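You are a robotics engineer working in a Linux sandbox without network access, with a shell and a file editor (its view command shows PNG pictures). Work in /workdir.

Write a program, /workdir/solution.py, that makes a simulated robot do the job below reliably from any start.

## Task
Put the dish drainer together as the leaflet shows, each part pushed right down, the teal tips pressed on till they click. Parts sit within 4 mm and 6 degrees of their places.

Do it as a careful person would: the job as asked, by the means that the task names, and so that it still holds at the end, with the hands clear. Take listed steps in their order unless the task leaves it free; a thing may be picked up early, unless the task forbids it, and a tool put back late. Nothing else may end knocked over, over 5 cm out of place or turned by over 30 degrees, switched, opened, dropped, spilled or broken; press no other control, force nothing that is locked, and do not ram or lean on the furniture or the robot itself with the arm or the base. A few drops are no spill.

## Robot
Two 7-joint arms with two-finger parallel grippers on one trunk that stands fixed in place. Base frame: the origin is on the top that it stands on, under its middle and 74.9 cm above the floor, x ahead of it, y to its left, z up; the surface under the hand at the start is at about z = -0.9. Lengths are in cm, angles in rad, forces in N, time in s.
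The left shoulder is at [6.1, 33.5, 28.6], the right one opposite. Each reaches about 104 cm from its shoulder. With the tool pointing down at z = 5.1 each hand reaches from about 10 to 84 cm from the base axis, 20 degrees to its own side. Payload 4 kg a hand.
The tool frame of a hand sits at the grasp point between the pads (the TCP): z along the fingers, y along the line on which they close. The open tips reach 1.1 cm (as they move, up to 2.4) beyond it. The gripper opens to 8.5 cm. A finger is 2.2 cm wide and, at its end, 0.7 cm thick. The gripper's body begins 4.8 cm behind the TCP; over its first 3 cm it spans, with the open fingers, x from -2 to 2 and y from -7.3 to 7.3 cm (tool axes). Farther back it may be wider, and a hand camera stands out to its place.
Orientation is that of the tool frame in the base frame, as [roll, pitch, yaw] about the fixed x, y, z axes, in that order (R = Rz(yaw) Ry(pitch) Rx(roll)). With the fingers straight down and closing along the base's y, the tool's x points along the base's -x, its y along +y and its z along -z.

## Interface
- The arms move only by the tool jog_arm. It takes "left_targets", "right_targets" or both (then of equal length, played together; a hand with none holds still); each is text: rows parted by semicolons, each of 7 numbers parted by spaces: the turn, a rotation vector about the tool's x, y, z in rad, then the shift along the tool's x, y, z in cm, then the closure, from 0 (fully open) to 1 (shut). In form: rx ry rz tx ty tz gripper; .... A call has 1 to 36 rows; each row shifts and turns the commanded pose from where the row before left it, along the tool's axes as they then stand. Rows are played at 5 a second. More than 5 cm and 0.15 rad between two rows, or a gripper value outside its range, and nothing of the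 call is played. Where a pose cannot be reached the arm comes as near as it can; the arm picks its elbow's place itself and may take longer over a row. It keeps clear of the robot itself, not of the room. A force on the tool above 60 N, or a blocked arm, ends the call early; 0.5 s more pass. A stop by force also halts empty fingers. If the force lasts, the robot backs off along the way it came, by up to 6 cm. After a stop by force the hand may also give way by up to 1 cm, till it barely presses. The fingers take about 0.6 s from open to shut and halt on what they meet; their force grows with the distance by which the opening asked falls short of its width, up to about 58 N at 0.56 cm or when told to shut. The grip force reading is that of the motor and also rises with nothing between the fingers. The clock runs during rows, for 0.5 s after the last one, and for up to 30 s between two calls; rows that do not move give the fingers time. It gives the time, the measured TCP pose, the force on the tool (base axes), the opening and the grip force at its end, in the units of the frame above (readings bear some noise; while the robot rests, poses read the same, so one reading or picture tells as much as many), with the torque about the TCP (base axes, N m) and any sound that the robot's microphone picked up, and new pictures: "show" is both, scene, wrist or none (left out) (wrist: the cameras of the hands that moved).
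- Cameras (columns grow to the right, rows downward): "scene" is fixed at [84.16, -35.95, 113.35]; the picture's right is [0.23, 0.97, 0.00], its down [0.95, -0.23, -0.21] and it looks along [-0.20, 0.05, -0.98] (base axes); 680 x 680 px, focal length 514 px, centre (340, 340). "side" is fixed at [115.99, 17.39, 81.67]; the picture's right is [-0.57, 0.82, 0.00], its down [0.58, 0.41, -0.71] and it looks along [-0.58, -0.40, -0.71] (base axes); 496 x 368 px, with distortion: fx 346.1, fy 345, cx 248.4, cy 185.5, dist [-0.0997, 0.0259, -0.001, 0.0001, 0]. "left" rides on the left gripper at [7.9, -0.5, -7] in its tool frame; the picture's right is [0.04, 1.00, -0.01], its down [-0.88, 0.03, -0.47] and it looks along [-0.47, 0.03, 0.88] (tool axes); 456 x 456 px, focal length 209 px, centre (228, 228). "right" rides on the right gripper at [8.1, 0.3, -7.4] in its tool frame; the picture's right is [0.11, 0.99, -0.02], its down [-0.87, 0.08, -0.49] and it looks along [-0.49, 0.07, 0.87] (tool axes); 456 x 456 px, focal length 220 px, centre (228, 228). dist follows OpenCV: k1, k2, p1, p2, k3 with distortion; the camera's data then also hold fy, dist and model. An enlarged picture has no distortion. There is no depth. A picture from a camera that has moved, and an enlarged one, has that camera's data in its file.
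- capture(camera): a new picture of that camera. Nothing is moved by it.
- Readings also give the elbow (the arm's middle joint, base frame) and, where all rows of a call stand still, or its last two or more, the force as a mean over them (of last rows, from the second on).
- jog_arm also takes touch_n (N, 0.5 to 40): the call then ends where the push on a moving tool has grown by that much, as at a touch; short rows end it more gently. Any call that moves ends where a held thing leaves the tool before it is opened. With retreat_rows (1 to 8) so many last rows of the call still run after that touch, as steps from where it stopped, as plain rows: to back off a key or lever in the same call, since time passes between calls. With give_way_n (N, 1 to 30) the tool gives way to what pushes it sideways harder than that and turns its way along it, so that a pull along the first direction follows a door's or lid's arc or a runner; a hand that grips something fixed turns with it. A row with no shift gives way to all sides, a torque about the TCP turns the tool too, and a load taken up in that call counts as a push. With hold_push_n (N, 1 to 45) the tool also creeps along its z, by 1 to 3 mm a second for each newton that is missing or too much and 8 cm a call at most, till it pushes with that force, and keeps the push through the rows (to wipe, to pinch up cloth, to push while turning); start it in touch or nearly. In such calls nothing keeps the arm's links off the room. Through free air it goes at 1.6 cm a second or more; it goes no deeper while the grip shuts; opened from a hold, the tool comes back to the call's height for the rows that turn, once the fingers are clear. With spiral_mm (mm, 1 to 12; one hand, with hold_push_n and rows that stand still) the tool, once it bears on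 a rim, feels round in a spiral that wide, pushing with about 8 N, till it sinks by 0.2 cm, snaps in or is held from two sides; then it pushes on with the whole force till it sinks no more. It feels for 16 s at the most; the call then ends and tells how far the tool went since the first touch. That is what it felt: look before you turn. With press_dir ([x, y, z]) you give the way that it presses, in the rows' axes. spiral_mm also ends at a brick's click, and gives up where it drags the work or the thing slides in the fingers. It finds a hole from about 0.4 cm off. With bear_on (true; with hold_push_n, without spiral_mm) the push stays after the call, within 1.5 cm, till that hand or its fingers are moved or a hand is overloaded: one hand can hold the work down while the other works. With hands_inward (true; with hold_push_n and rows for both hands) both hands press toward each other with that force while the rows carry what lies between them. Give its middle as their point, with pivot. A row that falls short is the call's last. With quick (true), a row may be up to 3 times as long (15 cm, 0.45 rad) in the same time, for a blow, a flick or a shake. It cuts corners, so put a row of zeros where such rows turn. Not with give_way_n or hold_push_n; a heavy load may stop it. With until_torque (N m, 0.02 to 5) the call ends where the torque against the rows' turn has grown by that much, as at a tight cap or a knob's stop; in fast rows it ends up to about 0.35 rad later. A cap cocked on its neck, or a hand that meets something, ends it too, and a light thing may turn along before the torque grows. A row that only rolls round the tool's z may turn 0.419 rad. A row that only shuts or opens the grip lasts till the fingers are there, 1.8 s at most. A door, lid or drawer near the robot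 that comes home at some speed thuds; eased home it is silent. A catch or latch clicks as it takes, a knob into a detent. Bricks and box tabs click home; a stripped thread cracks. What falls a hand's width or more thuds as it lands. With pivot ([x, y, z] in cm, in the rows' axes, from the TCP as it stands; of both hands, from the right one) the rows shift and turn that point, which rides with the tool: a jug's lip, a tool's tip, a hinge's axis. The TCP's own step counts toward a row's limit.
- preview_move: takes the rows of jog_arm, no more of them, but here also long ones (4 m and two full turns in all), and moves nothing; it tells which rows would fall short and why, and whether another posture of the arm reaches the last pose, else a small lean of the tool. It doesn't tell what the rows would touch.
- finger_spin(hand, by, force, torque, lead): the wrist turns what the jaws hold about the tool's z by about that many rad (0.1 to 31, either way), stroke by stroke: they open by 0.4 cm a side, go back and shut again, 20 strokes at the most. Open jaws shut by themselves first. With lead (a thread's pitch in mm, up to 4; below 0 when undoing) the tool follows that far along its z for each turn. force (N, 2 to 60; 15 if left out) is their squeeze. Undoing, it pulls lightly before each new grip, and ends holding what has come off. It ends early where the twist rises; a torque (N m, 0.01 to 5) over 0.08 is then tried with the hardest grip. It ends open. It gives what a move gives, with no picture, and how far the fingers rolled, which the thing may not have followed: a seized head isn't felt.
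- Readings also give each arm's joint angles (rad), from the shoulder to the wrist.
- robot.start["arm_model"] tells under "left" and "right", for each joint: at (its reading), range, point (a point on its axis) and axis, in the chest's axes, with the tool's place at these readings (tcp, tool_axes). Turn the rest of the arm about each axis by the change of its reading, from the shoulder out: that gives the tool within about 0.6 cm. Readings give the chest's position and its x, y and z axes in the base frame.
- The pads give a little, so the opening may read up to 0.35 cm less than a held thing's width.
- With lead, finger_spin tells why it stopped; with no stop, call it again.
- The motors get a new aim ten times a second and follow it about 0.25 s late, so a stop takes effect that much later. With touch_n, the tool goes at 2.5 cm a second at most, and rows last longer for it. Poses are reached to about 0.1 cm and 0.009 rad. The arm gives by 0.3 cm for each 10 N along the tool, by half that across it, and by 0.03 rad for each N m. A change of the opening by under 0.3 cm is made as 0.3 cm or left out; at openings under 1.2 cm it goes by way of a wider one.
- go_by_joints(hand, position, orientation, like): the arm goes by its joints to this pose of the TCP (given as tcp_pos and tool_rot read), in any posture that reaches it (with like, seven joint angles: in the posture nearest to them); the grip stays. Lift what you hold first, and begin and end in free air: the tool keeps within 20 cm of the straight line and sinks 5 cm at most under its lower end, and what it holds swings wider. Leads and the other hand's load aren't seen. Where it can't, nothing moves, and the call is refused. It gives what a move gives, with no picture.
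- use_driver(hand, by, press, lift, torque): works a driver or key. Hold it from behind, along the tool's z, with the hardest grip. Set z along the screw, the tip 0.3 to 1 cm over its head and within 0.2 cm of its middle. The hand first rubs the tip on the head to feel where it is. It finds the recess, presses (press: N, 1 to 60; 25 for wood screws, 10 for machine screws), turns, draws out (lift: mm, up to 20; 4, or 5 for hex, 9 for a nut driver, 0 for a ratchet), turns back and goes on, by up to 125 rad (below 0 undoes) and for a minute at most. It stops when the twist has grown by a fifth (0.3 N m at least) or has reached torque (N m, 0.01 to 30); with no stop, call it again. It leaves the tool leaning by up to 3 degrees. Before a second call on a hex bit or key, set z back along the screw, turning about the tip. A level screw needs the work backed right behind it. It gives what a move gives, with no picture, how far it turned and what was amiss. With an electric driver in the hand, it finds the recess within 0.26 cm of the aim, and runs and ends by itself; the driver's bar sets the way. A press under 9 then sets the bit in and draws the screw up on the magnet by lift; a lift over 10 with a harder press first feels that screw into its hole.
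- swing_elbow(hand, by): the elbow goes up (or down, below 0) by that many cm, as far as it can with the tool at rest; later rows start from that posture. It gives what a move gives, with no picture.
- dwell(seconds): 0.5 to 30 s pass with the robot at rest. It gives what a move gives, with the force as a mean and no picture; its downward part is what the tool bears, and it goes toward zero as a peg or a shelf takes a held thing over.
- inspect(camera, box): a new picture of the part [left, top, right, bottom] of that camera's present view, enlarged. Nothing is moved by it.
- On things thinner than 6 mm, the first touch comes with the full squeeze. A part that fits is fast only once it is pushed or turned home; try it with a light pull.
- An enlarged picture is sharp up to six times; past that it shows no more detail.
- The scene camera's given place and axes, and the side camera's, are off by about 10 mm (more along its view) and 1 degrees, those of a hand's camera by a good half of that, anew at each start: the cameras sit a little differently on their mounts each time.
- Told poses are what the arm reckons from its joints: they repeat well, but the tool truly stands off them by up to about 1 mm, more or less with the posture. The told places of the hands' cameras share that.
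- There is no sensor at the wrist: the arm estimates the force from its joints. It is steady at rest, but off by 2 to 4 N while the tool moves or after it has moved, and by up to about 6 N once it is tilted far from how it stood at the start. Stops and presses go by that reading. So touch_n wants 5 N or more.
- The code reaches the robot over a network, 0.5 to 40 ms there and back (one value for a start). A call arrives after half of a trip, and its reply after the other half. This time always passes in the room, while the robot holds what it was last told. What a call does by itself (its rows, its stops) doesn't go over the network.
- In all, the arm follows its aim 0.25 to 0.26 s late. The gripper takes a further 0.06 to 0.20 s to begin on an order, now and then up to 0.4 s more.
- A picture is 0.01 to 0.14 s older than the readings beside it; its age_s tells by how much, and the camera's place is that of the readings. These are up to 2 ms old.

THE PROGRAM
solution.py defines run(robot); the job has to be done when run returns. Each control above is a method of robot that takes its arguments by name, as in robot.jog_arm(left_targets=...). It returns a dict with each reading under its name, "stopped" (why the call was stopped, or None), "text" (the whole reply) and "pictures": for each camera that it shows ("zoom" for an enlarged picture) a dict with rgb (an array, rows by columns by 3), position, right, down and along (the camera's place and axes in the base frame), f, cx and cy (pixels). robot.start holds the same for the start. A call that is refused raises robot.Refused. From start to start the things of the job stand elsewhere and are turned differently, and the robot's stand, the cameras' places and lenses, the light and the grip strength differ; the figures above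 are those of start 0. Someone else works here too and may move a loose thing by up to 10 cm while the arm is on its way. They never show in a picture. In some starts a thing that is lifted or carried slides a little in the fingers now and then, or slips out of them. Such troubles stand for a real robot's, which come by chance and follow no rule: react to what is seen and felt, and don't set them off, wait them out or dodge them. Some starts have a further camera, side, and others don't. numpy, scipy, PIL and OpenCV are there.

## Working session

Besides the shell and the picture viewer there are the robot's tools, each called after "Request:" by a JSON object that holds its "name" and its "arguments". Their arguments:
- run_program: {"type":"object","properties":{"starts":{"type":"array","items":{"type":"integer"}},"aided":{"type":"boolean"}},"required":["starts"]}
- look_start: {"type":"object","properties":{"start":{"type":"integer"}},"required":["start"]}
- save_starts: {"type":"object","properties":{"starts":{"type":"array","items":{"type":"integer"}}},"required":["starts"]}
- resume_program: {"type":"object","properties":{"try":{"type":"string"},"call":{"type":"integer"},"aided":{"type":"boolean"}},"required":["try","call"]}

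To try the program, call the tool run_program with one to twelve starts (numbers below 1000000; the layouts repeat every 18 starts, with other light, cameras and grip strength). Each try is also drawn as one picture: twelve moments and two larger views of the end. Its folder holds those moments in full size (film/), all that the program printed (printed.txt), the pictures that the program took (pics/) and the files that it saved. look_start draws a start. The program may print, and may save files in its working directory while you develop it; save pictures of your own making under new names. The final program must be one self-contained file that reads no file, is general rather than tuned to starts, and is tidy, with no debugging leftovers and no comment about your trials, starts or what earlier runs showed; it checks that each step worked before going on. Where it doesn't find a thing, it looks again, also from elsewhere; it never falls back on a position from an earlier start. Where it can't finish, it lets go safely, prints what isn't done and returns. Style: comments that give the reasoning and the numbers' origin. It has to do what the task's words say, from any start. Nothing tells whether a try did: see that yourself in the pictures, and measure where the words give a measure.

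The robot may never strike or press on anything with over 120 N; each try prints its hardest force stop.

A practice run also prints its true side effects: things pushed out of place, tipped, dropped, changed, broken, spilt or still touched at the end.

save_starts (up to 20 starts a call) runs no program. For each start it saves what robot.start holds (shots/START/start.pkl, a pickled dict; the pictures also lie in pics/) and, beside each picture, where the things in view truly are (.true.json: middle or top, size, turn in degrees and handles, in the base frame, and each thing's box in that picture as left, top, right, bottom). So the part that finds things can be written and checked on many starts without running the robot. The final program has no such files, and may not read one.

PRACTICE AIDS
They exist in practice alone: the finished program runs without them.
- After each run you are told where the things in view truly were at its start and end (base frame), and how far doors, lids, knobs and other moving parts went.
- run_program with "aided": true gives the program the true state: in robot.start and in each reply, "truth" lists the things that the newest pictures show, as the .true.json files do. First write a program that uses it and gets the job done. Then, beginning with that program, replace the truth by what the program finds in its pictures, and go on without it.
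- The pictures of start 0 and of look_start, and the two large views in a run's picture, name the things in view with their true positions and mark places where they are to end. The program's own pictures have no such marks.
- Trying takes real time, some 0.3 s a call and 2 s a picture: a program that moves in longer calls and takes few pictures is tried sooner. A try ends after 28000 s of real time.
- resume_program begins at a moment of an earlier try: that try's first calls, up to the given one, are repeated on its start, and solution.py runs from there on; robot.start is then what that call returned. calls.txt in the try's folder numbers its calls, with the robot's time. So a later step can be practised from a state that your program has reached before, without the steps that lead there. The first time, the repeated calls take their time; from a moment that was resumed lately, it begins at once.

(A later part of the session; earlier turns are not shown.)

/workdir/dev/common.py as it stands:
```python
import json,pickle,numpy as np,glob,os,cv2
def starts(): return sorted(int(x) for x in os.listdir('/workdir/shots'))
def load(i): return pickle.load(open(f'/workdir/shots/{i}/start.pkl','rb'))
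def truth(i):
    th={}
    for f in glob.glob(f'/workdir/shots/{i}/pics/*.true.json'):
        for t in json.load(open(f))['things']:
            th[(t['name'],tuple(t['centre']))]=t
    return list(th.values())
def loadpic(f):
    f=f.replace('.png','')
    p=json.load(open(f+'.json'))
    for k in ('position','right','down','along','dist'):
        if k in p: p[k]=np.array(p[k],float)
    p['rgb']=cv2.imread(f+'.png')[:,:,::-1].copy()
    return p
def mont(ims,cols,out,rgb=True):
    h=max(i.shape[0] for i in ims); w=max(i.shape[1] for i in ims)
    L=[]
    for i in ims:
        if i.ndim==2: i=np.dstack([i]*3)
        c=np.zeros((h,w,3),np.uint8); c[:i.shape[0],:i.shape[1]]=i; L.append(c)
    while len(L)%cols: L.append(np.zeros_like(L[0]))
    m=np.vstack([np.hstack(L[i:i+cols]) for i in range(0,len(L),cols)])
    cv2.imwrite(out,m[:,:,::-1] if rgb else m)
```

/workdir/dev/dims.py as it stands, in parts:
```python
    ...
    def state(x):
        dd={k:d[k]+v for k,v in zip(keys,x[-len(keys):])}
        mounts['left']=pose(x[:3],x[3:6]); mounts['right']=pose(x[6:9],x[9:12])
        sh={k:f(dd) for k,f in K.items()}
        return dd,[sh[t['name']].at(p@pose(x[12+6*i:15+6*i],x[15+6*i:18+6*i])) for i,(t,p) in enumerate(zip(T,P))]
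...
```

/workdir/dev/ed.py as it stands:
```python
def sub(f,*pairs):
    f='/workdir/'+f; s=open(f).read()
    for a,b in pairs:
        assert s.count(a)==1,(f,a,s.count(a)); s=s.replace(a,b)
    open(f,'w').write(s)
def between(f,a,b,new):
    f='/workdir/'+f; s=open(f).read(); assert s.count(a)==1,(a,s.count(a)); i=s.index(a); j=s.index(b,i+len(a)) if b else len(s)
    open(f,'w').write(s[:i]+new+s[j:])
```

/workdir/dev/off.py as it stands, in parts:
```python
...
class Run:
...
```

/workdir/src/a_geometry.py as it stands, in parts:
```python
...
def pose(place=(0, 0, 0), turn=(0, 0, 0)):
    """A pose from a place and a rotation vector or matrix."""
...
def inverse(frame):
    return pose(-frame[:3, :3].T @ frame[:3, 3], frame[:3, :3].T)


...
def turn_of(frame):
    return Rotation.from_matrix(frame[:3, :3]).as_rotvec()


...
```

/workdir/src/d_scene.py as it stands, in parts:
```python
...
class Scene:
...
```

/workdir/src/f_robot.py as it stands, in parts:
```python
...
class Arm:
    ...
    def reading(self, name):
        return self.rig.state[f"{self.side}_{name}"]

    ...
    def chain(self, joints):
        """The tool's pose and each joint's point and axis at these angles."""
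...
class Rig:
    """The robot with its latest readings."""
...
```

```bash
cd /workdir/dev && cat > t6.py <<'EOF'
from off import *
from scipy.optimize import nnls
class Fake:
    Refused=Exception
    def __init__(s,i): s.start=load(i)
A=[];B=[]
for n in (1,10):
    r=Run(f'008_start{n}'); rig=Rig(Fake(n),Scene()); seq=[]
    for name,k,rep,_ in r.calls:
        rig.state.update(rep)
        side=[s for s in rig.arms if s+'_targets' in k]
        if side and k.get('touch_n')==30 and not rep['stopped']:
            arm=rig.arms[side[0]]; row=np.array(k[side[0]+'_targets'].split(),float)
            if row[5]>0:
                cmd=(seq[-1][0]@pose(row[3:6],row[:3])) if seq else arm.tool
                seq.append((cmd,arm.tool,np.r_[arm.reading('force'),arm.reading('torque')],arm.joints,arm)); continue
        if len(seq)>5 and seq[-1][2][2]-seq[1][2][2]>15:
            a,b=seq[1],seq[-1]; arm=a[4]
            d=np.r_[((b[1]-a[1])-(b[0]-a[0]))[:3,3]/100,turn_of(b[1]@inverse(a[1]))]; w=b[2]-a[2]
            tool,P,X=arm.chain(b[3]); J=np.r_[np.cross(X,tool[:3,3]-P).T/100,X.T]
            M=J*(J.T@w); W=np.array([1,1,1,.3,.3,.3]); A.append(M*W[:,None]); B.append(d*W)
            print(arm.side,(d*100).round(2),w)
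A=np.concatenate(A);B=np.concatenate(B); x,_=nnls(A,B); print(1/x,((A@x-B).reshape(-1,6)*100).std(0))
G=np.array([[1,0]]*4+[[0,1]]*3); y,_=nnls(A@G,B); print(1/y,((A@G@y-B).reshape(-1,6)*100).std(0))
EOF
python3 t6.py
```

```text
right [ 0.04  0.12  1.55 -0.26 -0.68 -0.  ] [-9.   -5.7  30.4  -0.15 -0.02 -0.12]
right [ 0.04  0.12  1.55 -0.26 -0.68 -0.  ] [-9.   -5.7  30.4  -0.15 -0.02 -0.12]
right [ 0.04  0.12  1.55 -0.26 -0.68 -0.  ] [-9.   -5.7  30.4  -0.15 -0.02 -0.12]
right [ 0.04  0.12  1.55 -0.26 -0.68 -0.  ] [-9.   -5.7  30.4  -0.15 -0.02 -0.12]
right [ 0.04  0.12  1.55 -0.26 -0.68 -0.  ] [-9.   -5.7  30.4  -0.15 -0.02 -0.12]
right [ 0.04  0.12  1.55 -0.26 -0.68 -0.  ] [-9.   -5.7  30.4  -0.15 -0.02 -0.12]
right [ 0.04  0.12  1.55 -0.26 -0.68 -0.  ] [-9.   -5.7  30.4  -0.15 -0.02 -0.12]
right [ 0.04  0.12  1.55 -0.26 -0.68 -0.  ] [-9.   -5.7  30.4  -0.15 -0.02 -0.12]
right [ 0.04  0.12  1.55 -0.26 -0.68 -0.  ] [-9.   -5.7  30.4  -0.15 -0.02 -0.12]
right [ 0.04  0.12  1.55 -0.26 -0.68 -0.  ] [-9.   -5.7  30.4  -0.15 -0.02 -0.12]
right [ 0.04  0.12  1.55 -0.26 -0.68 -0.  ] [-9.   -5.7  30.4  -0.15 -0.02 -0.12]
right [ 0.04  0.12  1.55 -0.26 -0.68 -0.  ] [-9.   -5.7  30.4  -0.15 -0.02 -0.12]
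right [ 0.04  0.12  1.55 -0.26 -0.68 -0.  ] [-9.   -5.7  30.4  -0.15 -0.02 -0.12]
right [ 0.04  0.12  1.55 -0.26 -0.68 -0.  ] [-9.   -5.7  30.4  -0.15 -0.02 -0.12]
right [ 0.04  0.12  1.55 -0.26 -0.68 -0.  ] [-9.   -5.7  30.4  -0.15 -0.02 -0.12]
right [ 0.04  0.12  1.55 -0.26 -0.68 -0.  ] [-9.   -5.7  30.4  -0.15 -0.02 -0.12]
right [ 0.04  0.12  1.55 -0.26 -0.68 -0.  ] [-9.   -5.7  30.4  -0.15 -0.02 -0.12]
right [ 0.04  0.12  1.55 -0.26 -0.68 -0.  ] [-9.   -5.7  30.4  -0.15 -0.02 -0.12]
right [ 0.04  0.12  1.55 -0.26 -0.68 -0.  ] [-9.   -5.7  30.4  -0.15 -0.02 -0.12]
right [ 0.04  0.12  1.55 -0.26 -0.68 -0.  ] [-9.   -5.7  30.4  -0.15 -0.02 -0.12]
right [ 0.04  0.12  1.55 -0.26 -0.68 -0.  ] [-9.   -5.7  30.4  -0.15 -0.02 -0.12]
right [ 0.04  0.12  1.55 -0.26 -0.68 -0.  ] [-9.   -5.7  30.4  -0.15 -0.02 -0.12]
right [ 0.04  0.12  1.55 -0.26 -0.68 -0.  ] [-9.   -5.7  30.4  -0.15 -0.02 -0.12]
right [ 0.04  0.12  1.55 -0.26 -0.68 -0.  ] [-9.   -5.7  30.4  -0.15 -0.02 -0.12]
right [ 0.04  0.12  1.55 -0.26 -0.68 -0.  ] [-9.   -5.7  30.4  -0.15 -0.02 -0.12]
right [ 0.04  0.12  1.55 -0.26 -0.68 -0.  ] [-9.   -5.7  30.4  -0.15 -0.02 -0.12]
right [-0.22 -2.72  3.51 -0.62 -1.35  0.1 ] [-10.2   -3.1   32.8   -0.36   0.05  -0.13]
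right [-0.22 -2.72  3.51 -0.62 -1.35  0.1 ] [-10.2   -3.1   32.8   -0.36   0.05  -0.13]
right [-0.22 -2.72  3.51 -0.62 -1.35  0.1 ] [-10.2   -3.1   32.8   -0.36   0.05  -0.13]
right [-0.22 -2.72  3.51 -0.62 -1.35  0.1 ] [-10.2   -3.1   32.8   -0.36   0.05  -0.13]
right [-0.22 -2.72  3.51 -0.62 -1.35  0.1 ] [-10.2   -3.1   32.8   -0.36   0.05  -0.13]
right [-0.22 -2.72  3.51 -0.62 -1.35  0.1 ] [-10.2   -3.1   32.8   -0.36   0.05  -0.13]
right [-0.22 -2.72  3.51 -0.62 -1.35  0.1 ] [-10.2   -3.1   32.8   -0.36   0.05  -0.13]
right [-0.22 -2.72  3.51 -0.62 -1.35  0.1 ] [-10.2   -3.1   32.8   -0.36   0.05  -0.13]
right [-0.22 -2.72  3.51 -0.62 -1.35  0.1 ] [-10.2   -3.1   32.8   -0.36   0.05  -0.13]
right [-0.22 -2.72  3.51 -0.62 -1.35  0.1 ] [-10.2   -3.1   32.8   -0.36   0.05  -0.13]
right [-0.22 -2.72  3.51 -0.62 -1.35  0.1 ] [-10.2   -3.1   32.8   -0.36   0.05  -0.13]
right [-0.22 -2.72  3.51 -0.62 -1.35  0.1 ] [-10.2   -3.1   32.8   -0.36   0.05  -0.13]
right [-0.22 -2.72  3.51 -0.62 -1.35  0.1 ] [-10.2   -3.1   32.8   -0.36   0.05  -0.13]
right [-0.22 -2.72  3.51 -0.62 -1.35  0.1 ] [-10.2   -3.1   32.8   -0.36   0.05  -0.13]
right [-0.22 -2.72  3.51 -0.62 -1.35  0.1 ] [-10.2   -3.1   32.8   -0.36   0.05  -0.13]
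right [-0.22 -2.72  3.51 -0.62 -1.35  0.1 ] [-10.2   -3.1   32.8   -0.36   0.05  -0.13]
right [-0.22 -2.72  3.51 -0.62 -1.35  0.1 ] [-10.2   -3.1   32.8   -0.36   0.05  -0.13]
right [-0.22 -2.72  3.51 -0.62 -1.35  0.1 ] [-10.2   -3.1   32.8   -0.36   0.05  -0.13]
right [-0.22 -2.72  3.51 -0.62 -1.35  0.1 ] [-10.2   -3.1   32.8   -0.36   0.05  -0.13]
right [-0.22 -2.72  3.51 -0.62 -1.35  0.1 ] [-10.2   -3.1   32.8   -0.36   0.05  -0.13]
right [-0.22 -2.72  3.51 -0.62 -1.35  0.1 ] [-10.2   -3.1   32.8   -0.36   0.05  -0.13]
right [-0.22 -2.72  3.51 -0.62 -1.35  0.1 ] [-10.2   -3.1   32.8   -0.36   0.05  -0.13]
right [-0.22 -2.72  3.51 -0.62 -1.35  0.1 ] [-10.2   -3.1   32.8   -0.36   0.05  -0.13]
right [-0.22 -2.72  3.51 -0.62 -1.35  0.1 ] [-10.2   -3.1   32.8   -0.36   0.05  -0.13]
right [-0.22 -2.72  3.51 -0.62 -1.35  0.1 ] [-10.2   -3.1   32.8   -0.36   0.05  -0.13]
right [-0.22 -2.72  3.51 -0.62 -1.35  0.1 ] [-10.2   -3.1   32.8   -0.36   0.05  -0.13]
right [ -1.29  -5.38   5.63 -14.32   0.33   0.26] [-6.7  -2.2  34.4  -0.24  0.05 -0.13]
right [ -1.29  -5.38   5.63 -14.32   0.33   0.26] [-6.7  -2.2  34.4  -0.24  0.05 -0.13]
right [ -1.29  -5.38   5.63 -14.32   0.33   0.26] [-6.7  -2.2  34.4  -0.24  0.05 -0.13]
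right [ -1.29  -5.38   5.63 -14.32   0.33   0.26] [-6.7  -2.2  34.4  -0.24  0.05 -0.13]
right [ -1.29  -5.38   5.63 -14.32   0.33   0.26] [-6.7  -2.2  34.4  -0.24  0.05 -0.13]
right [ -1.29  -5.38   5.63 -14.32   0.33   0.26] [-6.7  -2.2  34.4  -0.24  0.05 -0.13]
right [ -1.29  -5.38   5.63 -14.32   0.33   0.26] [-6.7  -2.2  34.4  -0.24  0.05 -0.13]
right [ -1.29  -5.38   5.63 -14.32   0.33   0.26] [-6.7  -2.2  34.4  -0.24  0.05 -0.13]
right [ -1.29  -5.38   5.63 -14.32   0.33   0.26] [-6.7  -2.2  34.4  -0.24  0.05 -0.13]
right [ -1.29  -5.38   5.63 -14.32   0.33   0.26] [-6.7  -2.2  34.4  -0.24  0.05 -0.13]
right [ -1.29  -5.38   5.63 -14.32   0.33   0.26] [-6.7  -2.2  34.4  -0.24  0.05 -0.13]
right [ -1.29  -5.38   5.63 -14.32   0.33   0.26] [-6.7  -2.2  34.4  -0.24  0.05 -0.13]
right [ -1.29  -5.38   5.63 -14.32   0.33   0.26] [-6.7  -2.2  34.4  -0.24  0.05 -0.13]
right [ -1.29  -5.38   5.63 -14.32   0.33   0.26] [-6.7  -2.2  34.4  -0.24  0.05 -0.13]
right [ -1.29  -5.38   5.63 -14.32   0.33   0.26] [-6.7  -2.2  34.4  -0.24  0.05 -0.13]
right [ -1.29  -5.38   5.63 -14.32   0.33   0.26] [-6.7  -2.2  34.4  -0.24  0.05 -0.13]
right [ -1.29  -5.38   5.63 -14.32   0.33   0.26] [-6.7  -2.2  34.4  -0.24  0.05 -0.13]
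right [ -1.29  -5.38   5.63 -14.32   0.33   0.26] [-6.7  -2.2  34.4  -0.24  0.05 -0.13]
right [ -1.29  -5.38   5.63 -14.32   0.33   0.26] [-6.7  -2.2  34.4  -0.24  0.05 -0.13]
right [ -1.29  -5.38   5.63 -14.32   0.33   0.26] [-6.7  -2.2  34.4  -0.24  0.05 -0.13]
right [ -1.29  -5.38   5.63 -14.32   0.33   0.26] [-6.7  -2.2  34.4  -0.24  0.05 -0.13]
right [ -1.29  -5.38   5.63 -14.32   0.33   0.26] [-6.7  -2.2  34.4  -0.24  0.05 -0.13]
right [ -1.29  -5.38   5.63 -14.32   0.33   0.26] [-6.7  -2.2  34.4  -0.24  0.05 -0.13]
right [ -1.29  -5.38   5.63 -14.32   0.33   0.26] [-6.7  -2.2  34.4  -0.24  0.05 -0.13]
right [ -1.29  -5.38   5.63 -14.32   0.33   0.26] [-6.7  -2.2  34.4  -0.24  0.05 -0.13]
right [ -1.29  -5.38   5.63 -14.32   0.33   0.26] [-6.7  -2.2  34.4  -0.24  0.05 -0.13]
right [ -1.29  -5.38   5.63 -14.32   0.33   0.26] [-6.7  -2.2  34.4  -0.24  0.05 -0.13]
right [ -1.29  -5.38   5.63 -14.32   0.33   0.26] [-6.7  -2.2  34.4  -0.24  0.05 -0.13]
right [ -1.29  -5.38   5.63 -14.32   0.33   0.26] [-6.7  -2.2  34.4  -0.24  0.05 -0.13]
right [ -1.29  -5.38   5.63 -14.32   0.33   0.26] [-6.7  -2.2  34.4  -0.24  0.05 -0.13]
right [ -1.29  -5.38   5.63 -14.32   0.33   0.26] [-6.7  -2.2  34.4  -0.24  0.05 -0.13]
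right [ -1.29  -5.38   5.63 -14.32   0.33   0.26] [-6.7  -2.2  34.4  -0.24  0.05 -0.13]
right [ -1.74 -11.32  14.09   0.6   -0.25   0.7 ] [-2.6  -0.7  22.6  -0.17  0.46 -0.08]
right [ -1.74 -11.32  14.09   0.6   -0.25   0.7 ] [-2.6  -0.7  22.6  -0.17  0.46 -0.08]
right [ -1.74 -11.32  14.09   0.6   -0.25   0.7 ] [-2.6  -0.7  22.6  -0.17  0.46 -0.08]
right [ -1.74 -11.32  14.09   0.6   -0.25   0.7 ] [-2.6  -0.7  22.6  -0.17  0.46 -0.08]
right [ -1.74 -11.32  14.09   0.6   -0.25   0.7 ] [-2.6  -0.7  22.6  -0.17  0.46 -0.08]
right [ -1.74 -11.32  14.09   0.6   -0.25   0.7 ] [-2.6  -0.7  22.6  -0.17  0.46 -0.08]
right [ -1.74 -11.32  14.09   0.6   -0.25   0.7 ] [-2.6  -0.7  22.6  -0.17  0.46 -0.08]
right [ -1.74 -11.32  14.09   0.6   -0.25   0.7 ] [-2.6  -0.7  22.6  -0.17  0.46 -0.08]
right [ -1.74 -11.32  14.09   0.6   -0.25   0.7 ] [-2.6  -0.7  22.6  -0.17  0.46 -0.08]
right [ -1.74 -11.32  14.09   0.6   -0.25   0.7 ] [-2.6  -0.7  22.6  -0.17  0.46 -0.08]
right [ -1.74 -11.32  14.09   0.6   -0.25   0.7 ] [-2.6  -0.7  22.6  -0.17  0.46 -0.08]
right [ -1.74 -11.32  14.09   0.6   -0.25   0.7 ] [-2.6  -0.7  22.6  -0.17  0.46 -0.08]
right [ -1.74 -11.32  14.09   0.6   -0.25   0.7 ] [-2.6  -0.7  22.6  -0.17  0.46 -0.08]
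right [ -1.74 -11.32  14.09   0.6   -0.25   0.7 ] [-2.6  -0.7  22.6  -0.17  0.46 -0.08]
right [ -1.74 -11.32  14.09   0.6   -0.25   0.7 ] [-2.6  -0.7  22.6  -0.17  0.46 -0.08]
right [ -1.74 -11.32  14.09   0.6   -0.25   0.7 ] [-2.6  -0.7  22.6  -0.17  0.46 -0.08]
right [ -1.74 -11.32  14.09   0.6   -0.25   0.7 ] [-2.6  -0.7  22.6  -0.17  0.46 -0.08]
right [ -1.74 -11.32  14.09   0.6   -0.25   0.7 ] [-2.6  -0.7  22.6  -0.17  0.46 -0.08]
right [ -1.74 -11.32  14.09   0.6   -0.25   0.7 ] [-2.6  -0.7  22.6  -0.17  0.46 -0.08]
right [ -1.74 -11.32  14.09   0.6   -0.25   0.7 ] [-2.6  -0.7  22.6  -0.17  0.46 -0.08]
right [ -1.74 -11.32  14.09   0.6   -0.25   0.7 ] [-2.6  -0.7  22.6  -0.17  0.46 -0.08]
right [ -1.74 -11.32  14.09   0.6   -0.25   0.7 ] [-2.6  -0.7  22.6  -0.17  0.46 -0.08]
right [ -1.74 -11.32  14.09   0.6   -0.25   0.7 ] [-2.6  -0.7  22.6  -0.17  0.46 -0.08]
right [ -1.74 -11.32  14.09   0.6   -0.25   0.7 ] [-2.6  -0.7  22.6  -0.17  0.46 -0.08]
right [ -1.74 -11.32  14.09   0.6   -0.25   0.7 ] [-2.6  -0.7  22.6  -0.17  0.46 -0.08]
right [ -1.74 -11.32  14.09   0.6   -0.25   0.7 ] [-2.6  -0.7  22.6  -0.17  0.46 -0.08]
right [ -2.11 -14.06  16.27  -1.21  -1.3    0.89] [-10.    -2.1   33.6   -0.01  -0.1   -0.17]
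right [ -2.11 -14.06  16.27  -1.21  -1.3    0.89] [-10.    -2.1   33.6   -0.01  -0.1   -0.17]
right [ -2.11 -14.06  16.27  -1.21  -1.3    0.89] [-10.    -2.1   33.6   -0.01  -0.1   -0.17]
right [ -2.11 -14.06  16.27  -1.21  -1.3    0.89] [-10.    -2.1   33.6   -0.01  -0.1   -0.17]
right [ -2.11 -14.06  16.27  -1.21  -1.3    0.89] [-10.    -2.1   33.6   -0.01  -0.1   -0.17]
right [ -2.11 -14.06  16.27  -1.21  -1.3    0.89] [-10.    -2.1   33.6   -0.01  -0.1   -0.17]
right [ -2.11 -14.06  16.27  -1.21  -1.3    0.89] [-10.    -2.1   33.6   -0.01  -0.1   -0.17]
right [ -2.11 -14.06  16.27  -1.21  -1.3    0.89] [-10.    -2.1   33.6   -0.01  -0.1   -0.17]
right [ -2.11 -14.06  16.27  -1.21  -1.3    0.89] [-10.    -2.1   33.6   -0.01  -0.1   -0.17]
right [ -2.11 -14.06  16.27  -1.21  -1.3    0.89] [-10.    -2.1   33.6   -0.01  -0.1   -0.17]
right [ -2.11 -14.06  16.27  -1.21  -1.3    0.89] [-10.    -2.1   33.6   -0.01  -0.1   -0.17]
right [ -2.11 -14.06  16.27  -1.21  -1.3    0.89] [-10.    -2.1   33.6   -0.01  -0.1   -0.17]
right [ -2.11 -14.06  16.27  -1.21  -1.3    0.89] [-10.    -2.1   33.6   -0.01  -0.1   -0.17]
right [ -2.11 -14.06  16.27  -1.21  -1.3    0.89] [-10.    -2.1   33.6   -0.01  -0.1   -0.17]
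right [ -2.11 -14.06  16.27  -1.21  -1.3    0.89] [-10.    -2.1   33.6   -0.01  -0.1   -0.17]
right [ -2.11 -14.06  16.27  -1.21  -1.3    0.89] [-10.    -2.1   33.6   -0.01  -0.1   -0.17]
right [ -2.11 -14.06  16.27  -1.21  -1.3    0.89] [-10.    -2.1   33.6   -0.01  -0.1   -0.17]
right [ -2.11 -14.06  16.27  -1.21  -1.3    0.89] [-10.    -2.1   33.6   -0.01  -0.1   -0.17]
right [ -2.11 -14.06  16.27  -1.21  -1.3    0.89] [-10.    -2.1   33.6   -0.01  -0.1   -0.17]
right [ -2.11 -14.06  16.27  -1.21  -1.3    0.89] [-10.    -2.1   33.6   -0.01  -0.1   -0.17]
right [ -2.11 -14.06  16.27  -1.21  -1.3    0.89] [-10.    -2.1   33.6   -0.01  -0.1   -0.17]
right [ -2.11 -14.06  16.27  -1.21  -1.3    0.89] [-10.    -2.1   33.6   -0.01  -0.1   -0.17]
right [ -2.11 -14.06  16.27  -1.21  -1.3    0.89] [-10.    -2.1   33.6   -0.01  -0.1   -0.17]
right [ -2.11 -14.06  16.27  -1.21  -1.3    0.89] [-10.    -2.1   33.6   -0.01  -0.1   -0.17]
right [ -2.11 -14.06  16.27  -1.21  -1.3    0.89] [-10.    -2.1   33.6   -0.01  -0.1   -0.17]
right [ -2.11 -14.06  16.27  -1.21  -1.3    0.89] [-10.    -2.1   33.6   -0.01  -0.1   -0.17]
right [ -2.11 -14.06  16.27  -1.21  -1.3    0.89] [-10.    -2.1   33.6   -0.01  -0.1   -0.17]
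right [ -2.11 -14.06  16.27  -1.21  -1.3    0.89] [-10.    -2.1   33.6   -0.01  -0.1   -0.17]
right [ -2.11 -14.06  16.27  -1.21  -1.3    0.89] [-10.    -2.1   33.6   -0.01  -0.1   -0.17]
right [ -2.11 -14.06  16.27  -1.21  -1.3    0.89] [-10.    -2.1   33.6   -0.01  -0.1   -0.17]
right [ -2.11 -14.06  16.27  -1.21  -1.3    0.89] [-10.    -2.1   33.6   -0.01  -0.1   -0.17]
right [ -2.11 -14.06  16.27  -1.21  -1.3    0.89] [-10.    -2.1   33.6   -0.01  -0.1   -0.17]
right [ -2.11 -14.06  16.27  -1.21  -1.3    0.89] [-10.    -2.1   33.6   -0.01  -0.1   -0.17]
right [ 0.52  8.24 16.63 -4.73  2.29  1.06] [-6.8   7.8  29.   -0.68 -0.55  0.22]
right [ 0.52  8.24 16.63 -4.73  2.29  1.06] [-6.8   7.8  29.   -0.68 -0.55  0.22]
right [ 0.52  8.24 16.63 -4.73  2.29  1.06] [-6.8   7.8  29.   -0.68 -0.55  0.22]
right [ 0.52  8.24 16.63 -4.73  2.29  1.06] [-6.8   7.8  29.   -0.68 -0.55  0.22]
right [ 0.52  8.24 16.63 -4.73  2.29  1.06] [-6.8   7.8  29.   -0.68 -0.55  0.22]
right [ 0.52  8.24 16.63 -4.73  2.29  1.06] [-6.8   7.8  29.   -0.68 -0.55  0.22]
right [ 0.52  8.24 16.63 -4.73  2.29  1.06] [-6.8   7.8  29.   -0.68 -0.55  0.22]
right [ 0.52  8.24 16.63 -4.73  2.29  1.06] [-6.8   7.8  29.   -0.68 -0.55  0.22]
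right [ 0.52  8.24 16.63 -4.73  2.29  1.06] [-6.8   7.8  29.   -0.68 -0.55  0.22]
right [ 0.52  8.24 16.63 -4.73  2.29  1.06] [-6.8   7.8  29.   -0.68 -0.55  0.22]
right [ 0.52  8.24 16.63 -4.73  2.29  1.06] [-6.8   7.8  29.   -0.68 -0.55  0.22]
right [ 0.52  8.24 16.63 -4.73  2.29  1.06] [-6.8   7.8  29.   -0.68 -0.55  0.22]
right [ 0.52  8.24 16.63 -4.73  2.29  1.06] [-6.8   7.8  29.   -0.68 -0.55  0.22]
right [ 0.52  8.24 16.63 -4.73  2.29  1.06] [-6.8   7.8  29.   -0.68 -0.55  0.22]
right [ 0.52  8.24 16.63 -4.73  2.29  1.06] [-6.8   7.8  29.   -0.68 -0.55  0.22]
right [ 0.52  8.24 16.63 -4.73  2.29  1.06] [-6.8   7.8  29.   -0.68 -0.55  0.22]
right [ 0.52  8.24 16.63 -4.73  2.29  1.06] [-6.8   7.8  29.   -0.68 -0.55  0.22]
right [ 0.52  8.24 16.63 -4.73  2.29  1.06] [-6.8   7.8  29.   -0.68 -0.55  0.22]
right [ 0.52  8.24 16.63 -4.73  2.29  1.06] [-6.8   7.8  29.   -0.68 -0.55  0.22]
right [ 0.52  8.24 16.63 -4.73  2.29  1.06] [-6.8   7.8  29.   -0.68 -0.55  0.22]
right [ 0.52  8.24 16.63 -4.73  2.29  1.06] [-6.8   7.8  29.   -0.68 -0.55  0.22]
right [ 0.52  8.24 16.63 -4.73  2.29  1.06] [-6.8   7.8  29.   -0.68 -0.55  0.22]
right [ 0.52  8.24 16.63 -4.73  2.29  1.06] [-6.8   7.8  29.   -0.68 -0.55  0.22]
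right [ 0.52  8.24 16.63 -4.73  2.29  1.06] [-6.8   7.8  29.   -0.68 -0.55  0.22]
right [ 0.52  8.24 16.63 -4.73  2.29  1.06] [-6.8   7.8  29.   -0.68 -0.55  0.22]
right [ 0.52  8.24 16.63 -4.73  2.29  1.06] [-6.8   7.8  29.   -0.68 -0.55  0.22]
right [   0.69    9.02   30.19   -4.71    1.22 -161.11] [-1.7   6.9  30.5  -0.12  0.5  -0.14]
right [   0.69    9.02   30.19   -4.71    1.22 -161.11] [-1.7   6.9  30.5  -0.12  0.5  -0.14]
< truncated lines 172-229 >
...-0.04 -2.65  2.69 -0.2  -0.6   0.3 ] [-9.3  -2.1  35.2  -0.32  0.22 -0.14]
right [-0.04 -2.65  2.69 -0.2  -0.6   0.3 ] [-9.3  -2.1  35.2  -0.32  0.22 -0.14]
right [ 0.58 -8.92 12.35  0.03 -1.7   4.4 ] [ 7.6   1.8  29.6  -0.08  0.46  0.1 ]
right [ 0.58 -8.92 12.35  0.03 -1.7   4.4 ] [ 7.6   1.8  29.6  -0.08  0.46  0.1 ]
right [ 0.58 -8.92 12.35  0.03 -1.7   4.4 ] [ 7.6   1.8  29.6  -0.08  0.46  0.1 ]
right [ 0.58 -8.92 12.35  0.03 -1.7   4.4 ] [ 7.6   1.8  29.6  -0.08  0.46  0.1 ]
right [ 0.58 -8.92 12.35  0.03 -1.7   4.4 ] [ 7.6   1.8  29.6  -0.08  0.46  0.1 ]
right [ 0.58 -8.92 12.35  0.03 -1.7   4.4 ] [ 7.6   1.8  29.6  -0.08  0.46  0.1 ]
right [ 0.58 -8.92 12.35  0.03 -1.7   4.4 ] [ 7.6   1.8  29.6  -0.08  0.46  0.1 ]
right [ 0.58 -8.92 12.35  0.03 -1.7   4.4 ] [ 7.6   1.8  29.6  -0.08  0.46  0.1 ]
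right [ 0.58 -8.92 12.35  0.03 -1.7   4.4 ] [ 7.6   1.8  29.6  -0.08  0.46  0.1 ]
right [ 0.58 -8.92 12.35  0.03 -1.7   4.4 ] [ 7.6   1.8  29.6  -0.08  0.46  0.1 ]
right [ 0.58 -8.92 12.35  0.03 -1.7   4.4 ] [ 7.6   1.8  29.6  -0.08  0.46  0.1 ]
right [ 0.58 -8.92 12.35  0.03 -1.7   4.4 ] [ 7.6   1.8  29.6  -0.08  0.46  0.1 ]
right [ 0.58 -8.92 12.35  0.03 -1.7   4.4 ] [ 7.6   1.8  29.6  -0.08  0.46  0.1 ]
right [ 0.58 -8.92 12.35  0.03 -1.7   4.4 ] [ 7.6   1.8  29.6  -0.08  0.46  0.1 ]
right [ 0.58 -8.92 12.35  0.03 -1.7   4.4 ] [ 7.6   1.8  29.6  -0.08  0.46  0.1 ]
right [ 0.58 -8.92 12.35  0.03 -1.7   4.4 ] [ 7.6   1.8  29.6  -0.08  0.46  0.1 ]
right [ 0.58 -8.92 12.35  0.03 -1.7   4.4 ] [ 7.6   1.8  29.6  -0.08  0.46  0.1 ]
right [ 0.58 -8.92 12.35  0.03 -1.7   4.4 ] [ 7.6   1.8  29.6  -0.08  0.46  0.1 ]
right [ 0.58 -8.92 12.35  0.03 -1.7   4.4 ] [ 7.6   1.8  29.6  -0.08  0.46  0.1 ]
right [ 0.58 -8.92 12.35  0.03 -1.7   4.4 ] [ 7.6   1.8  29.6  -0.08  0.46  0.1 ]
right [ 0.58 -8.92 12.35  0.03 -1.7   4.4 ] [ 7.6   1.8  29.6  -0.08  0.46  0.1 ]
right [ 0.58 -8.92 12.35  0.03 -1.7   4.4 ] [ 7.6   1.8  29.6  -0.08  0.46  0.1 ]
right [ 0.58 -8.92 12.35  0.03 -1.7   4.4 ] [ 7.6   1.8  29.6  -0.08  0.46  0.1 ]
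right [ 0.58 -8.92 12.35  0.03 -1.7   4.4 ] [ 7.6   1.8  29.6  -0.08  0.46  0.1 ]
right [ 0.58 -8.92 12.35  0.03 -1.7   4.4 ] [ 7.6   1.8  29.6  -0.08  0.46  0.1 ]
right [ 0.58 -8.92 12.35  0.03 -1.7   4.4 ] [ 7.6   1.8  29.6  -0.08  0.46  0.1 ]
right [ -0.44 -12.13  13.58  -0.92  -0.3    0.71] [-3.3   0.5  17.3  -0.41  0.41 -0.22]
right [ -0.44 -12.13  13.58  -0.92  -0.3    0.71] [-3.3   0.5  17.3  -0.41  0.41 -0.22]
right [ -0.44 -12.13  13.58  -0.92  -0.3    0.71] [-3.3   0.5  17.3  -0.41  0.41 -0.22]
right [ -0.44 -12.13  13.58  -0.92  -0.3    0.71] [-3.3   0.5  17.3  -0.41  0.41 -0.22]
right [ -0.44 -12.13  13.58  -0.92  -0.3    0.71] [-3.3   0.5  17.3  -0.41  0.41 -0.22]
right [ -0.44 -12.13  13.58  -0.92  -0.3    0.71] [-3.3   0.5  17.3  -0.41  0.41 -0.22]
right [ -0.44 -12.13  13.58  -0.92  -0.3    0.71] [-3.3   0.5  17.3  -0.41  0.41 -0.22]
right [ -0.44 -12.13  13.58  -0.92  -0.3    0.71] [-3.3   0.5  17.3  -0.41  0.41 -0.22]
right [ -0.44 -12.13  13.58  -0.92  -0.3    0.71] [-3.3   0.5  17.3  -0.41  0.41 -0.22]
right [ -0.44 -12.13  13.58  -0.92  -0.3    0.71] [-3.3   0.5  17.3  -0.41  0.41 -0.22]
right [ -0.44 -12.13  13.58  -0.92  -0.3    0.71] [-3.3   0.5  17.3  -0.41  0.41 -0.22]
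right [ -0.44 -12.13  13.58  -0.92  -0.3    0.71] [-3.3   0.5  17.3  -0.41  0.41 -0.22]
right [ -0.44 -12.13  13.58  -0.92  -0.3    0.71] [-3.3   0.5  17.3  -0.41  0.41 -0.22]
right [ -0.44 -12.13  13.58  -0.92  -0.3    0.71] [-3.3   0.5  17.3  -0.41  0.41 -0.22]
right [ -0.44 -12.13  13.58  -0.92  -0.3    0.71] [-3.3   0.5  17.3  -0.41  0.41 -0.22]
right [ -0.44 -12.13  13.58  -0.92  -0.3    0.71] [-3.3   0.5  17.3  -0.41  0.41 -0.22]
right [ -0.44 -12.13  13.58  -0.92  -0.3    0.71] [-3.3   0.5  17.3  -0.41  0.41 -0.22]
right [ -0.44 -12.13  13.58  -0.92  -0.3    0.71] [-3.3   0.5  17.3  -0.41  0.41 -0.22]
right [ -0.44 -12.13  13.58  -0.92  -0.3    0.71] [-3.3   0.5  17.3  -0.41  0.41 -0.22]
right [ -0.44 -12.13  13.58  -0.92  -0.3    0.71] [-3.3   0.5  17.3  -0.41  0.41 -0.22]
right [ -0.44 -12.13  13.58  -0.92  -0.3    0.71] [-3.3   0.5  17.3  -0.41  0.41 -0.22]
right [ -0.44 -12.13  13.58  -0.92  -0.3    0.71] [-3.3   0.5  17.3  -0.41  0.41 -0.22]
right [ -0.44 -12.13  13.58  -0.92  -0.3    0.71] [-3.3   0.5  17.3  -0.41  0.41 -0.22]
right [ -0.44 -12.13  13.58  -0.92  -0.3    0.71] [-3.3   0.5  17.3  -0.41  0.41 -0.22]
right [ -0.44 -12.13  13.58  -0.92  -0.3    0.71] [-3.3   0.5  17.3  -0.41  0.41 -0.22]
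right [ -0.44 -12.13  13.58  -0.92  -0.3    0.71] [-3.3   0.5  17.3  -0.41  0.41 -0.22]
right [ -0.5  -15.18  15.88  -1.72  -0.1    1.72] [-4.4  -0.1  18.6  -0.42  0.04 -0.21]
right [ -0.5  -15.18  15.88  -1.72  -0.1    1.72] [-4.4  -0.1  18.6  -0.42  0.04 -0.21]
right [ -0.5  -15.18  15.88  -1.72  -0.1    1.72] [-4.4  -0.1  18.6  -0.42  0.04 -0.21]
right [ -0.5  -15.18  15.88  -1.72  -0.1    1.72] [-4.4  -0.1  18.6  -0.42  0.04 -0.21]
right [ -0.5  -15.18  15.88  -1.72  -0.1    1.72] [-4.4  -0.1  18.6  -0.42  0.04 -0.21]
right [ -0.5  -15.18  15.88  -1.72  -0.1    1.72] [-4.4  -0.1  18.6  -0.42  0.04 -0.21]
right [ -0.5  -15.18  15.88  -1.72  -0.1    1.72] [-4.4  -0.1  18.6  -0.42  0.04 -0.21]
right [ -0.5  -15.18  15.88  -1.72  -0.1    1.72] [-4.4  -0.1  18.6  -0.42  0.04 -0.21]
right [ -0.5  -15.18  15.88  -1.72  -0.1    1.72] [-4.4  -0.1  18.6  -0.42  0.04 -0.21]
right [ -0.5  -15.18  15.88  -1.72  -0.1    1.72] [-4.4  -0.1  18.6  -0.42  0.04 -0.21]
right [ -0.5  -15.18  15.88  -1.72  -0.1    1.72] [-4.4  -0.1  18.6  -0.42  0.04 -0.21]
right [ -0.5  -15.18  15.88  -1.72  -0.1    1.72] [-4.4  -0.1  18.6  -0.42  0.04 -0.21]
right [ -0.5  -15.18  15.88  -1.72  -0.1    1.72] [-4.4  -0.1  18.6  -0.42  0.04 -0.21]
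right [ -0.5  -15.18  15.88  -1.72  -0.1    1.72] [-4.4  -0.1  18.6  -0.42  0.04 -0.21]
right [ -0.5  -15.18  15.88  -1.72  -0.1    1.72] [-4.4  -0.1  18.6  -0.42  0.04 -0.21]
right [ -0.5  -15.18  15.88  -1.72  -0.1    1.72] [-4.4  -0.1  18.6  -0.42  0.04 -0.21]
right [ -0.5  -15.18  15.88  -1.72  -0.1    1.72] [-4.4  -0.1  18.6  -0.42  0.04 -0.21]
right [ -0.5  -15.18  15.88  -1.72  -0.1    1.72] [-4.4  -0.1  18.6  -0.42  0.04 -0.21]
right [ -0.5  -15.18  15.88  -1.72  -0.1    1.72] [-4.4  -0.1  18.6  -0.42  0.04 -0.21]
right [ -0.5  -15.18  15.88  -1.72  -0.1    1.72] [-4.4  -0.1  18.6  -0.42  0.04 -0.21]
right [ -0.5  -15.18  15.88  -1.72  -0.1    1.72] [-4.4  -0.1  18.6  -0.42  0.04 -0.21]
right [ -0.5  -15.18  15.88  -1.72  -0.1    1.72] [-4.4  -0.1  18.6  -0.42  0.04 -0.21]
right [ -0.5  -15.18  15.88  -1.72  -0.1    1.72] [-4.4  -0.1  18.6  -0.42  0.04 -0.21]
right [ -0.5  -15.18  15.88  -1.72  -0.1    1.72] [-4.4  -0.1  18.6  -0.42  0.04 -0.21]
right [ -0.5  -15.18  15.88  -1.72  -0.1    1.72] [-4.4  -0.1  18.6  -0.42  0.04 -0.21]
right [ -0.5  -15.18  15.88  -1.72  -0.1    1.72] [-4.4  -0.1  18.6  -0.42  0.04 -0.21]
right [ -0.5  -15.18  15.88  -1.72  -0.1    1.72] [-4.4  -0.1  18.6  -0.42  0.04 -0.21]
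right [ -0.5  -15.18  15.88  -1.72  -0.1    1.72] [-4.4  -0.1  18.6  -0.42  0.04 -0.21]
right [ -0.5  -15.18  15.88  -1.72  -0.1    1.72] [-4.4  -0.1  18.6  -0.42  0.04 -0.21]
right [ -0.5  -15.18  15.88  -1.72  -0.1    1.72] [-4.4  -0.1  18.6  -0.42  0.04 -0.21]
right [ -0.5  -15.18  15.88  -1.72  -0.1    1.72] [-4.4  -0.1  18.6  -0.42  0.04 -0.21]
right [ -0.5  -15.18  15.88  -1.72  -0.1    1.72] [-4.4  -0.1  18.6  -0.42  0.04 -0.21]
right [ -0.5  -15.18  15.88  -1.72  -0.1    1.72] [-4.4  -0.1  18.6  -0.42  0.04 -0.21]
right [ 0.6   8.44 14.61 -0.93 -2.59 -1.2 ] [-7.1   8.9  38.2  -1.35  0.84  0.78]
right [ 0.6   8.44 14.61 -0.93 -2.59 -1.2 ] [-7.1   8.9  38.2  -1.35  0.84  0.78]
right [ 0.6   8.44 14.61 -0.93 -2.59 -1.2 ] [-7.1   8.9  38.2  -1.35  0.84  0.78]
right [ 0.6   8.44 14.61 -0.93 -2.59 -1.2 ] [-7.1   8.9  38.2  -1.35  0.84  0.78]
right [ 0.6   8.44 14.61 -0.93 -2.59 -1.2 ] [-7.1   8.9  38.2  -1.35  0.84  0.78]
right [ 0.6   8.44 14.61 -0.93 -2.59 -1.2 ] [-7.1   8.9  38.2  -1.35  0.84  0.78]
right [ 0.6   8.44 14.61 -0.93 -2.59 -1.2 ] [-7.1   8.9  38.2  -1.35  0.84  0.78]
right [ 0.6   8.44 14.61 -0.93 -2.59 -1.2 ] [-7.1   8.9  38.2  -1.35  0.84  0.78]
right [ 0.6   8.44 14.61 -0.93 -2.59 -1.2 ] [-7.1   8.9  38.2  -1.35  0.84  0.78]
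right [ 0.6   8.44 14.61 -0.93 -2.59 -1.2 ] [-7.1   8.9  38.2  -1.35  0.84  0.78]
right [ 0.6   8.44 14.61 -0.93 -2.59 -1.2 ] [-7.1   8.9  38.2  -1.35  0.84  0.78]
right [ 0.6   8.44 14.61 -0.93 -2.59 -1.2 ] [-7.1   8.9  38.2  -1.35  0.84  0.78]
right [ 0.6   8.44 14.61 -0.93 -2.59 -1.2 ] [-7.1   8.9  38.2  -1.35  0.84  0.78]
right [ 0.6   8.44 14.61 -0.93 -2.59 -1.2 ] [-7.1   8.9  38.2  -1.35  0.84  0.78]
right [ 0.6   8.44 14.61 -0.93 -2.59 -1.2 ] [-7.1   8.9  38.2  -1.35  0.84  0.78]
right [ 0.6   8.44 14.61 -0.93 -2.59 -1.2 ] [-7.1   8.9  38.2  -1.35  0.84  0.78]
right [ 0.6   8.44 14.61 -0.93 -2.59 -1.2 ] [-7.1   8.9  38.2  -1.35  0.84  0.78]
right [ 0.6   8.44 14.61 -0.93 -2.59 -1.2 ] [-7.1   8.9  38.2  -1.35  0.84  0.78]
right [ 0.6   8.44 14.61 -0.93 -2.59 -1.2 ] [-7.1   8.9  38.2  -1.35  0.84  0.78]
right [ 0.6   8.44 14.61 -0.93 -2.59 -1.2 ] [-7.1   8.9  38.2  -1.35  0.84  0.78]
right [ 0.6   8.44 14.61 -0.93 -2.59 -1.2 ] [-7.1   8.9  38.2  -1.35  0.84  0.78]
right [ 0.6   8.44 14.61 -0.93 -2.59 -1.2 ] [-7.1   8.9  38.2  -1.35  0.84  0.78]
right [ 0.6   8.44 14.61 -0.93 -2.59 -1.2 ] [-7.1   8.9  38.2  -1.35  0.84  0.78]
right [ 0.6   8.44 14.61 -0.93 -2.59 -1.2 ] [-7.1   8.9  38.2  -1.35  0.84  0.78]
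right [ 0.6   8.44 14.61 -0.93 -2.59 -1.2 ] [-7.1   8.9  38.2  -1.35  0.84  0.78]
right [ 0.6   8.44 14.61 -0.93 -2.59 -1.2 ] [-7.1   8.9  38.2  -1.35  0.84  0.78]
right [ 11.02 -15.05  21.96  -7.62 -15.95 -79.45] [-4.    7.4  22.8  -0.47  0.26  0.01]
right [ 11.02 -15.05  21.96  -7.62 -15.95 -79.45] [-4.    7.4  22.8  -0.47  0.26  0.01]
right [ 11.02 -15.05  21.96  -7.62 -15.95 -79.45] [-4.    7.4  22.8  -0.47  0.26  0.01]
right [ 11.02 -15.05  21.96  -7.62 -15.95 -79.45] [-4.    7.4  22.8  -0.47  0.26  0.01]
right [ 11.02 -15.05  21.96  -7.62 -15.95 -79.45] [-4.    7.4  22.8  -0.47  0.26  0.01]
right [ 11.02 -15.05  21.96  -7.62 -15.95 -79.45] [-4.    7.4  22.8  -0.47  0.26  0.01]
right [ 11.02 -15.05  21.96  -7.62 -15.95 -79.45] [-4.    7.4  22.8  -0.47  0.26  0.01]
right [ 11.02 -15.05  21.96  -7.62 -15.95 -79.45] [-4.    7.4  22.8  -0.47  0.26  0.01]
right [ 11.02 -15.05  21.96  -7.62 -15.95 -79.45] [-4.    7.4  22.8  -0.47  0.26  0.01]
right [ 11.02 -15.05  21.96  -7.62 -15.95 -79.45] [-4.    7.4  22.8  -0.47  0.26  0.01]
right [ 11.02 -15.05  21.96  -7.62 -15.95 -79.45] [-4.    7.4  22.8  -0.47  0.26  0.01]
right [ 11.02 -15.05  21.96  -7.62 -15.95 -79.45] [-4.    7.4  22.8  -0.47  0.26  0.01]
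right [ 11.02 -15.05  21.96  -7.62 -15.95 -79.45] [-4.    7.4  22.8  -0.47  0.26  0.01]
right [ 11.02 -15.05  21.96  -7.62 -15.95 -79.45] [-4.    7.4  22.8  -0.47  0.26  0.01]
right [ 11.02 -15.05  21.96  -7.62 -15.95 -79.45] [-4.    7.4  22.8  -0.47  0.26  0.01]
right [ 11.02 -15.05  21.96  -7.62 -15.95 -79.45] [-4.    7.4  22.8  -0.47  0.26  0.01]
right [ 11.02 -15.05  21.96  -7.62 -15.95 -79.45] [-4.    7.4  22.8  -0.47  0.26  0.01]
right [ 11.02 -15.05  21.96  -7.62 -15.95 -79.45] [-4.    7.4  22.8  -0.47  0.26  0.01]
right [ 11.02 -15.05  21.96  -7.62 -15.95 -79.45] [-4.    7.4  22.8  -0.47  0.26  0.01]
right [ 11.02 -15.05  21.96  -7.62 -15.95 -79.45] [-4.    7.4  22.8  -0.47  0.26  0.01]
right [ 11.02 -15.05  21.96  -7.62 -15.95 -79.45] [-4.    7.4  22.8  -0.47  0.26  0.01]
right [ 11.02 -15.05  21.96  -7.62 -15.95 -79.45] [-4.    7.4  22.8  -0.47  0.26  0.01]
right [ 11.02 -15.05  21.96  -7.62 -15.95 -79.45] [-4.    7.4  22.8  -0.47  0.26  0.01]
right [ 11.02 -15.05  21.96  -7.62 -15.95 -79.45] [-4.    7.4  22.8  -0.47  0.26  0.01]
right [ 11.02 -15.05  21.96  -7.62 -15.95 -79.45] [-4.    7.4  22.8  -0.47  0.26  0.01]
right [ 11.02 -15.05  21.96  -7.62 -15.95 -79.45] [-4.    7.4  22.8  -0.47  0.26  0.01]
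right [ 11.02 -15.05  21.96  -7.62 -15.95 -79.45] [-4.    7.4  22.8  -0.47  0.26  0.01]
right [ 11.02 -15.05  21.96  -7.62 -15.95 -79.45] [-4.    7.4  22.8  -0.47  0.26  0.01]
right [ 11.02 -15.05  21.96  -7.62 -15.95 -79.45] [-4.    7.4  22.8  -0.47  0.26  0.01]
right [ 11.02 -15.05  21.96  -7.62 -15.95 -79.45] [-4.    7.4  22.8  -0.47  0.26  0.01]
right [ 11.02 -15.05  21.96  -7.62 -15.95 -79.45] [-4.    7.4  22.8  -0.47  0.26  0.01]
right [ 11.02 -15.05  21.96  -7.62 -15.95 -79.45] [-4.    7.4  22.8  -0.47  0.26  0.01]
right [ 11.05  -9.89  24.31   0.26   1.12 -79.6 ] [-2.5   6.6  25.7  -0.09  0.6   0.  ]
right [ 11.05  -9.89  24.31   0.26   1.12 -79.6 ] [-2.5   6.6  25.7  -0.09  0.6   0.  ]
right [ 11.05  -9.89  24.31   0.26   1.12 -79.6 ] [-2.5   6.6  25.7  -0.09  0.6   0.  ]
right [ 11.05  -9.89  24.31   0.26   1.12 -79.6 ] [-2.5   6.6  25.7  -0.09  0.6   0.  ]
right [ 11.05  -9.89  24.31   0.26   1.12 -79.6 ] [-2.5   6.6  25.7  -0.09  0.6   0.  ]
right [ 11.05  -9.89  24.31   0.26   1.12 -79.6 ] [-2.5   6.6  25.7  -0.09  0.6   0.  ]
right [ 11.05  -9.89  24.31   0.26   1.12 -79.6 ] [-2.5   6.6  25.7  -0.09  0.6   0.  ]
right [ 11.05  -9.89  24.31   0.26   1.12 -79.6 ] [-2.5   6.6  25.7  -0.09  0.6   0.  ]
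right [ 11.05  -9.89  24.31   0.26   1.12 -79.6 ] [-2.5   6.6  25.7  -0.09  0.6   0.  ]
right [ 11.05  -9.89  24.31   0.26   1.12 -79.6 ] [-2.5   6.6  25.7  -0.09  0.6   0.  ]
right [ 11.05  -9.89  24.31   0.26   1.12 -79.6 ] [-2.5   6.6  25.7  -0.09  0.6   0.  ]
right [ 11.05  -9.89  24.31   0.26   1.12 -79.6 ] [-2.5   6.6  25.7  -0.09  0.6   0.  ]
right [ 11.05  -9.89  24.31   0.26   1.12 -79.6 ] [-2.5   6.6  25.7  -0.09  0.6   0.  ]
right [ 11.05  -9.89  24.31   0.26   1.12 -79.6 ] [-2.5   6.6  25.7  -0.09  0.6   0.  ]
right [ 11.05  -9.89  24.31   0.26   1.12 -79.6 ] [-2.5   6.6  25.7  -0.09  0.6   0.  ]
right [ 11.05  -9.89  24.31   0.26   1.12 -79.6 ] [-2.5   6.6  25.7  -0.09  0.6   0.  ]
right [ 11.05  -9.89  24.31   0.26   1.12 -79.6 ] [-2.5   6.6  25.7  -0.09  0.6   0.  ]
right [ 11.05  -9.89  24.31   0.26   1.12 -79.6 ] [-2.5   6.6  25.7  -0.09  0.6   0.  ]
right [ 11.05  -9.89  24.31   0.26   1.12 -79.6 ] [-2.5   6.6  25.7  -0.09  0.6   0.  ]
right [ 11.05  -9.89  24.31   0.26   1.12 -79.6 ] [-2.5   6.6  25.7  -0.09  0.6   0.  ]
right [ 11.05  -9.89  24.31   0.26   1.12 -79.6 ] [-2.5   6.6  25.7  -0.09  0.6   0.  ]
right [ 11.05  -9.89  24.31   0.26   1.12 -79.6 ] [-2.5   6.6  25.7  -0.09  0.6   0.  ]
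right [ 11.05  -9.89  24.31   0.26   1.12 -79.6 ] [-2.5   6.6  25.7  -0.09  0.6   0.  ]
right [ 11.05  -9.89  24.31   0.26   1.12 -79.6 ] [-2.5   6.6  25.7  -0.09  0.6   0.  ]
right [ 11.05  -9.89  24.31   0.26   1.12 -79.6 ] [-2.5   6.6  25.7  -0.09  0.6   0.  ]
right [ 11.05  -9.89  24.31   0.26   1.12 -79.6 ] [-2.5   6.6  25.7  -0.09  0.6   0.  ]
[   inf 68.783    inf    inf    inf 18.479 17.083] [ 3.153  8.469  7.165  3.212  2.359 11.453]
[144.054  46.041] [ 4.587  7.71   6.883  2.514  1.647 11.663]/workdir/dev/t6.py:23: RuntimeWarning: divide by zero encountered in divide
  A=np.concatenate(A);B=np.concatenate(B); x,_=nnls(A,B); print(1/x,((A@x-B).reshape(-1,6)*100).std(0))
```

```bash
cd /workdir/dev && python3 - <<'EOF'
from ed import *
sub('dev/t6.py',("            print(arm.side,(d*100).round(2),w)\n","        seq=[]\n"))
EOF
python3 t6.py 2>/dev/null | tail -3
```

```text
[641.387 450.072 489.512     inf 190.753 162.154 514.241] [0.079 0.123 0.231 0.191 0.247 0.082]
[559.024 159.618] [0.179 0.175 0.223 0.223 0.295 0.081]
```

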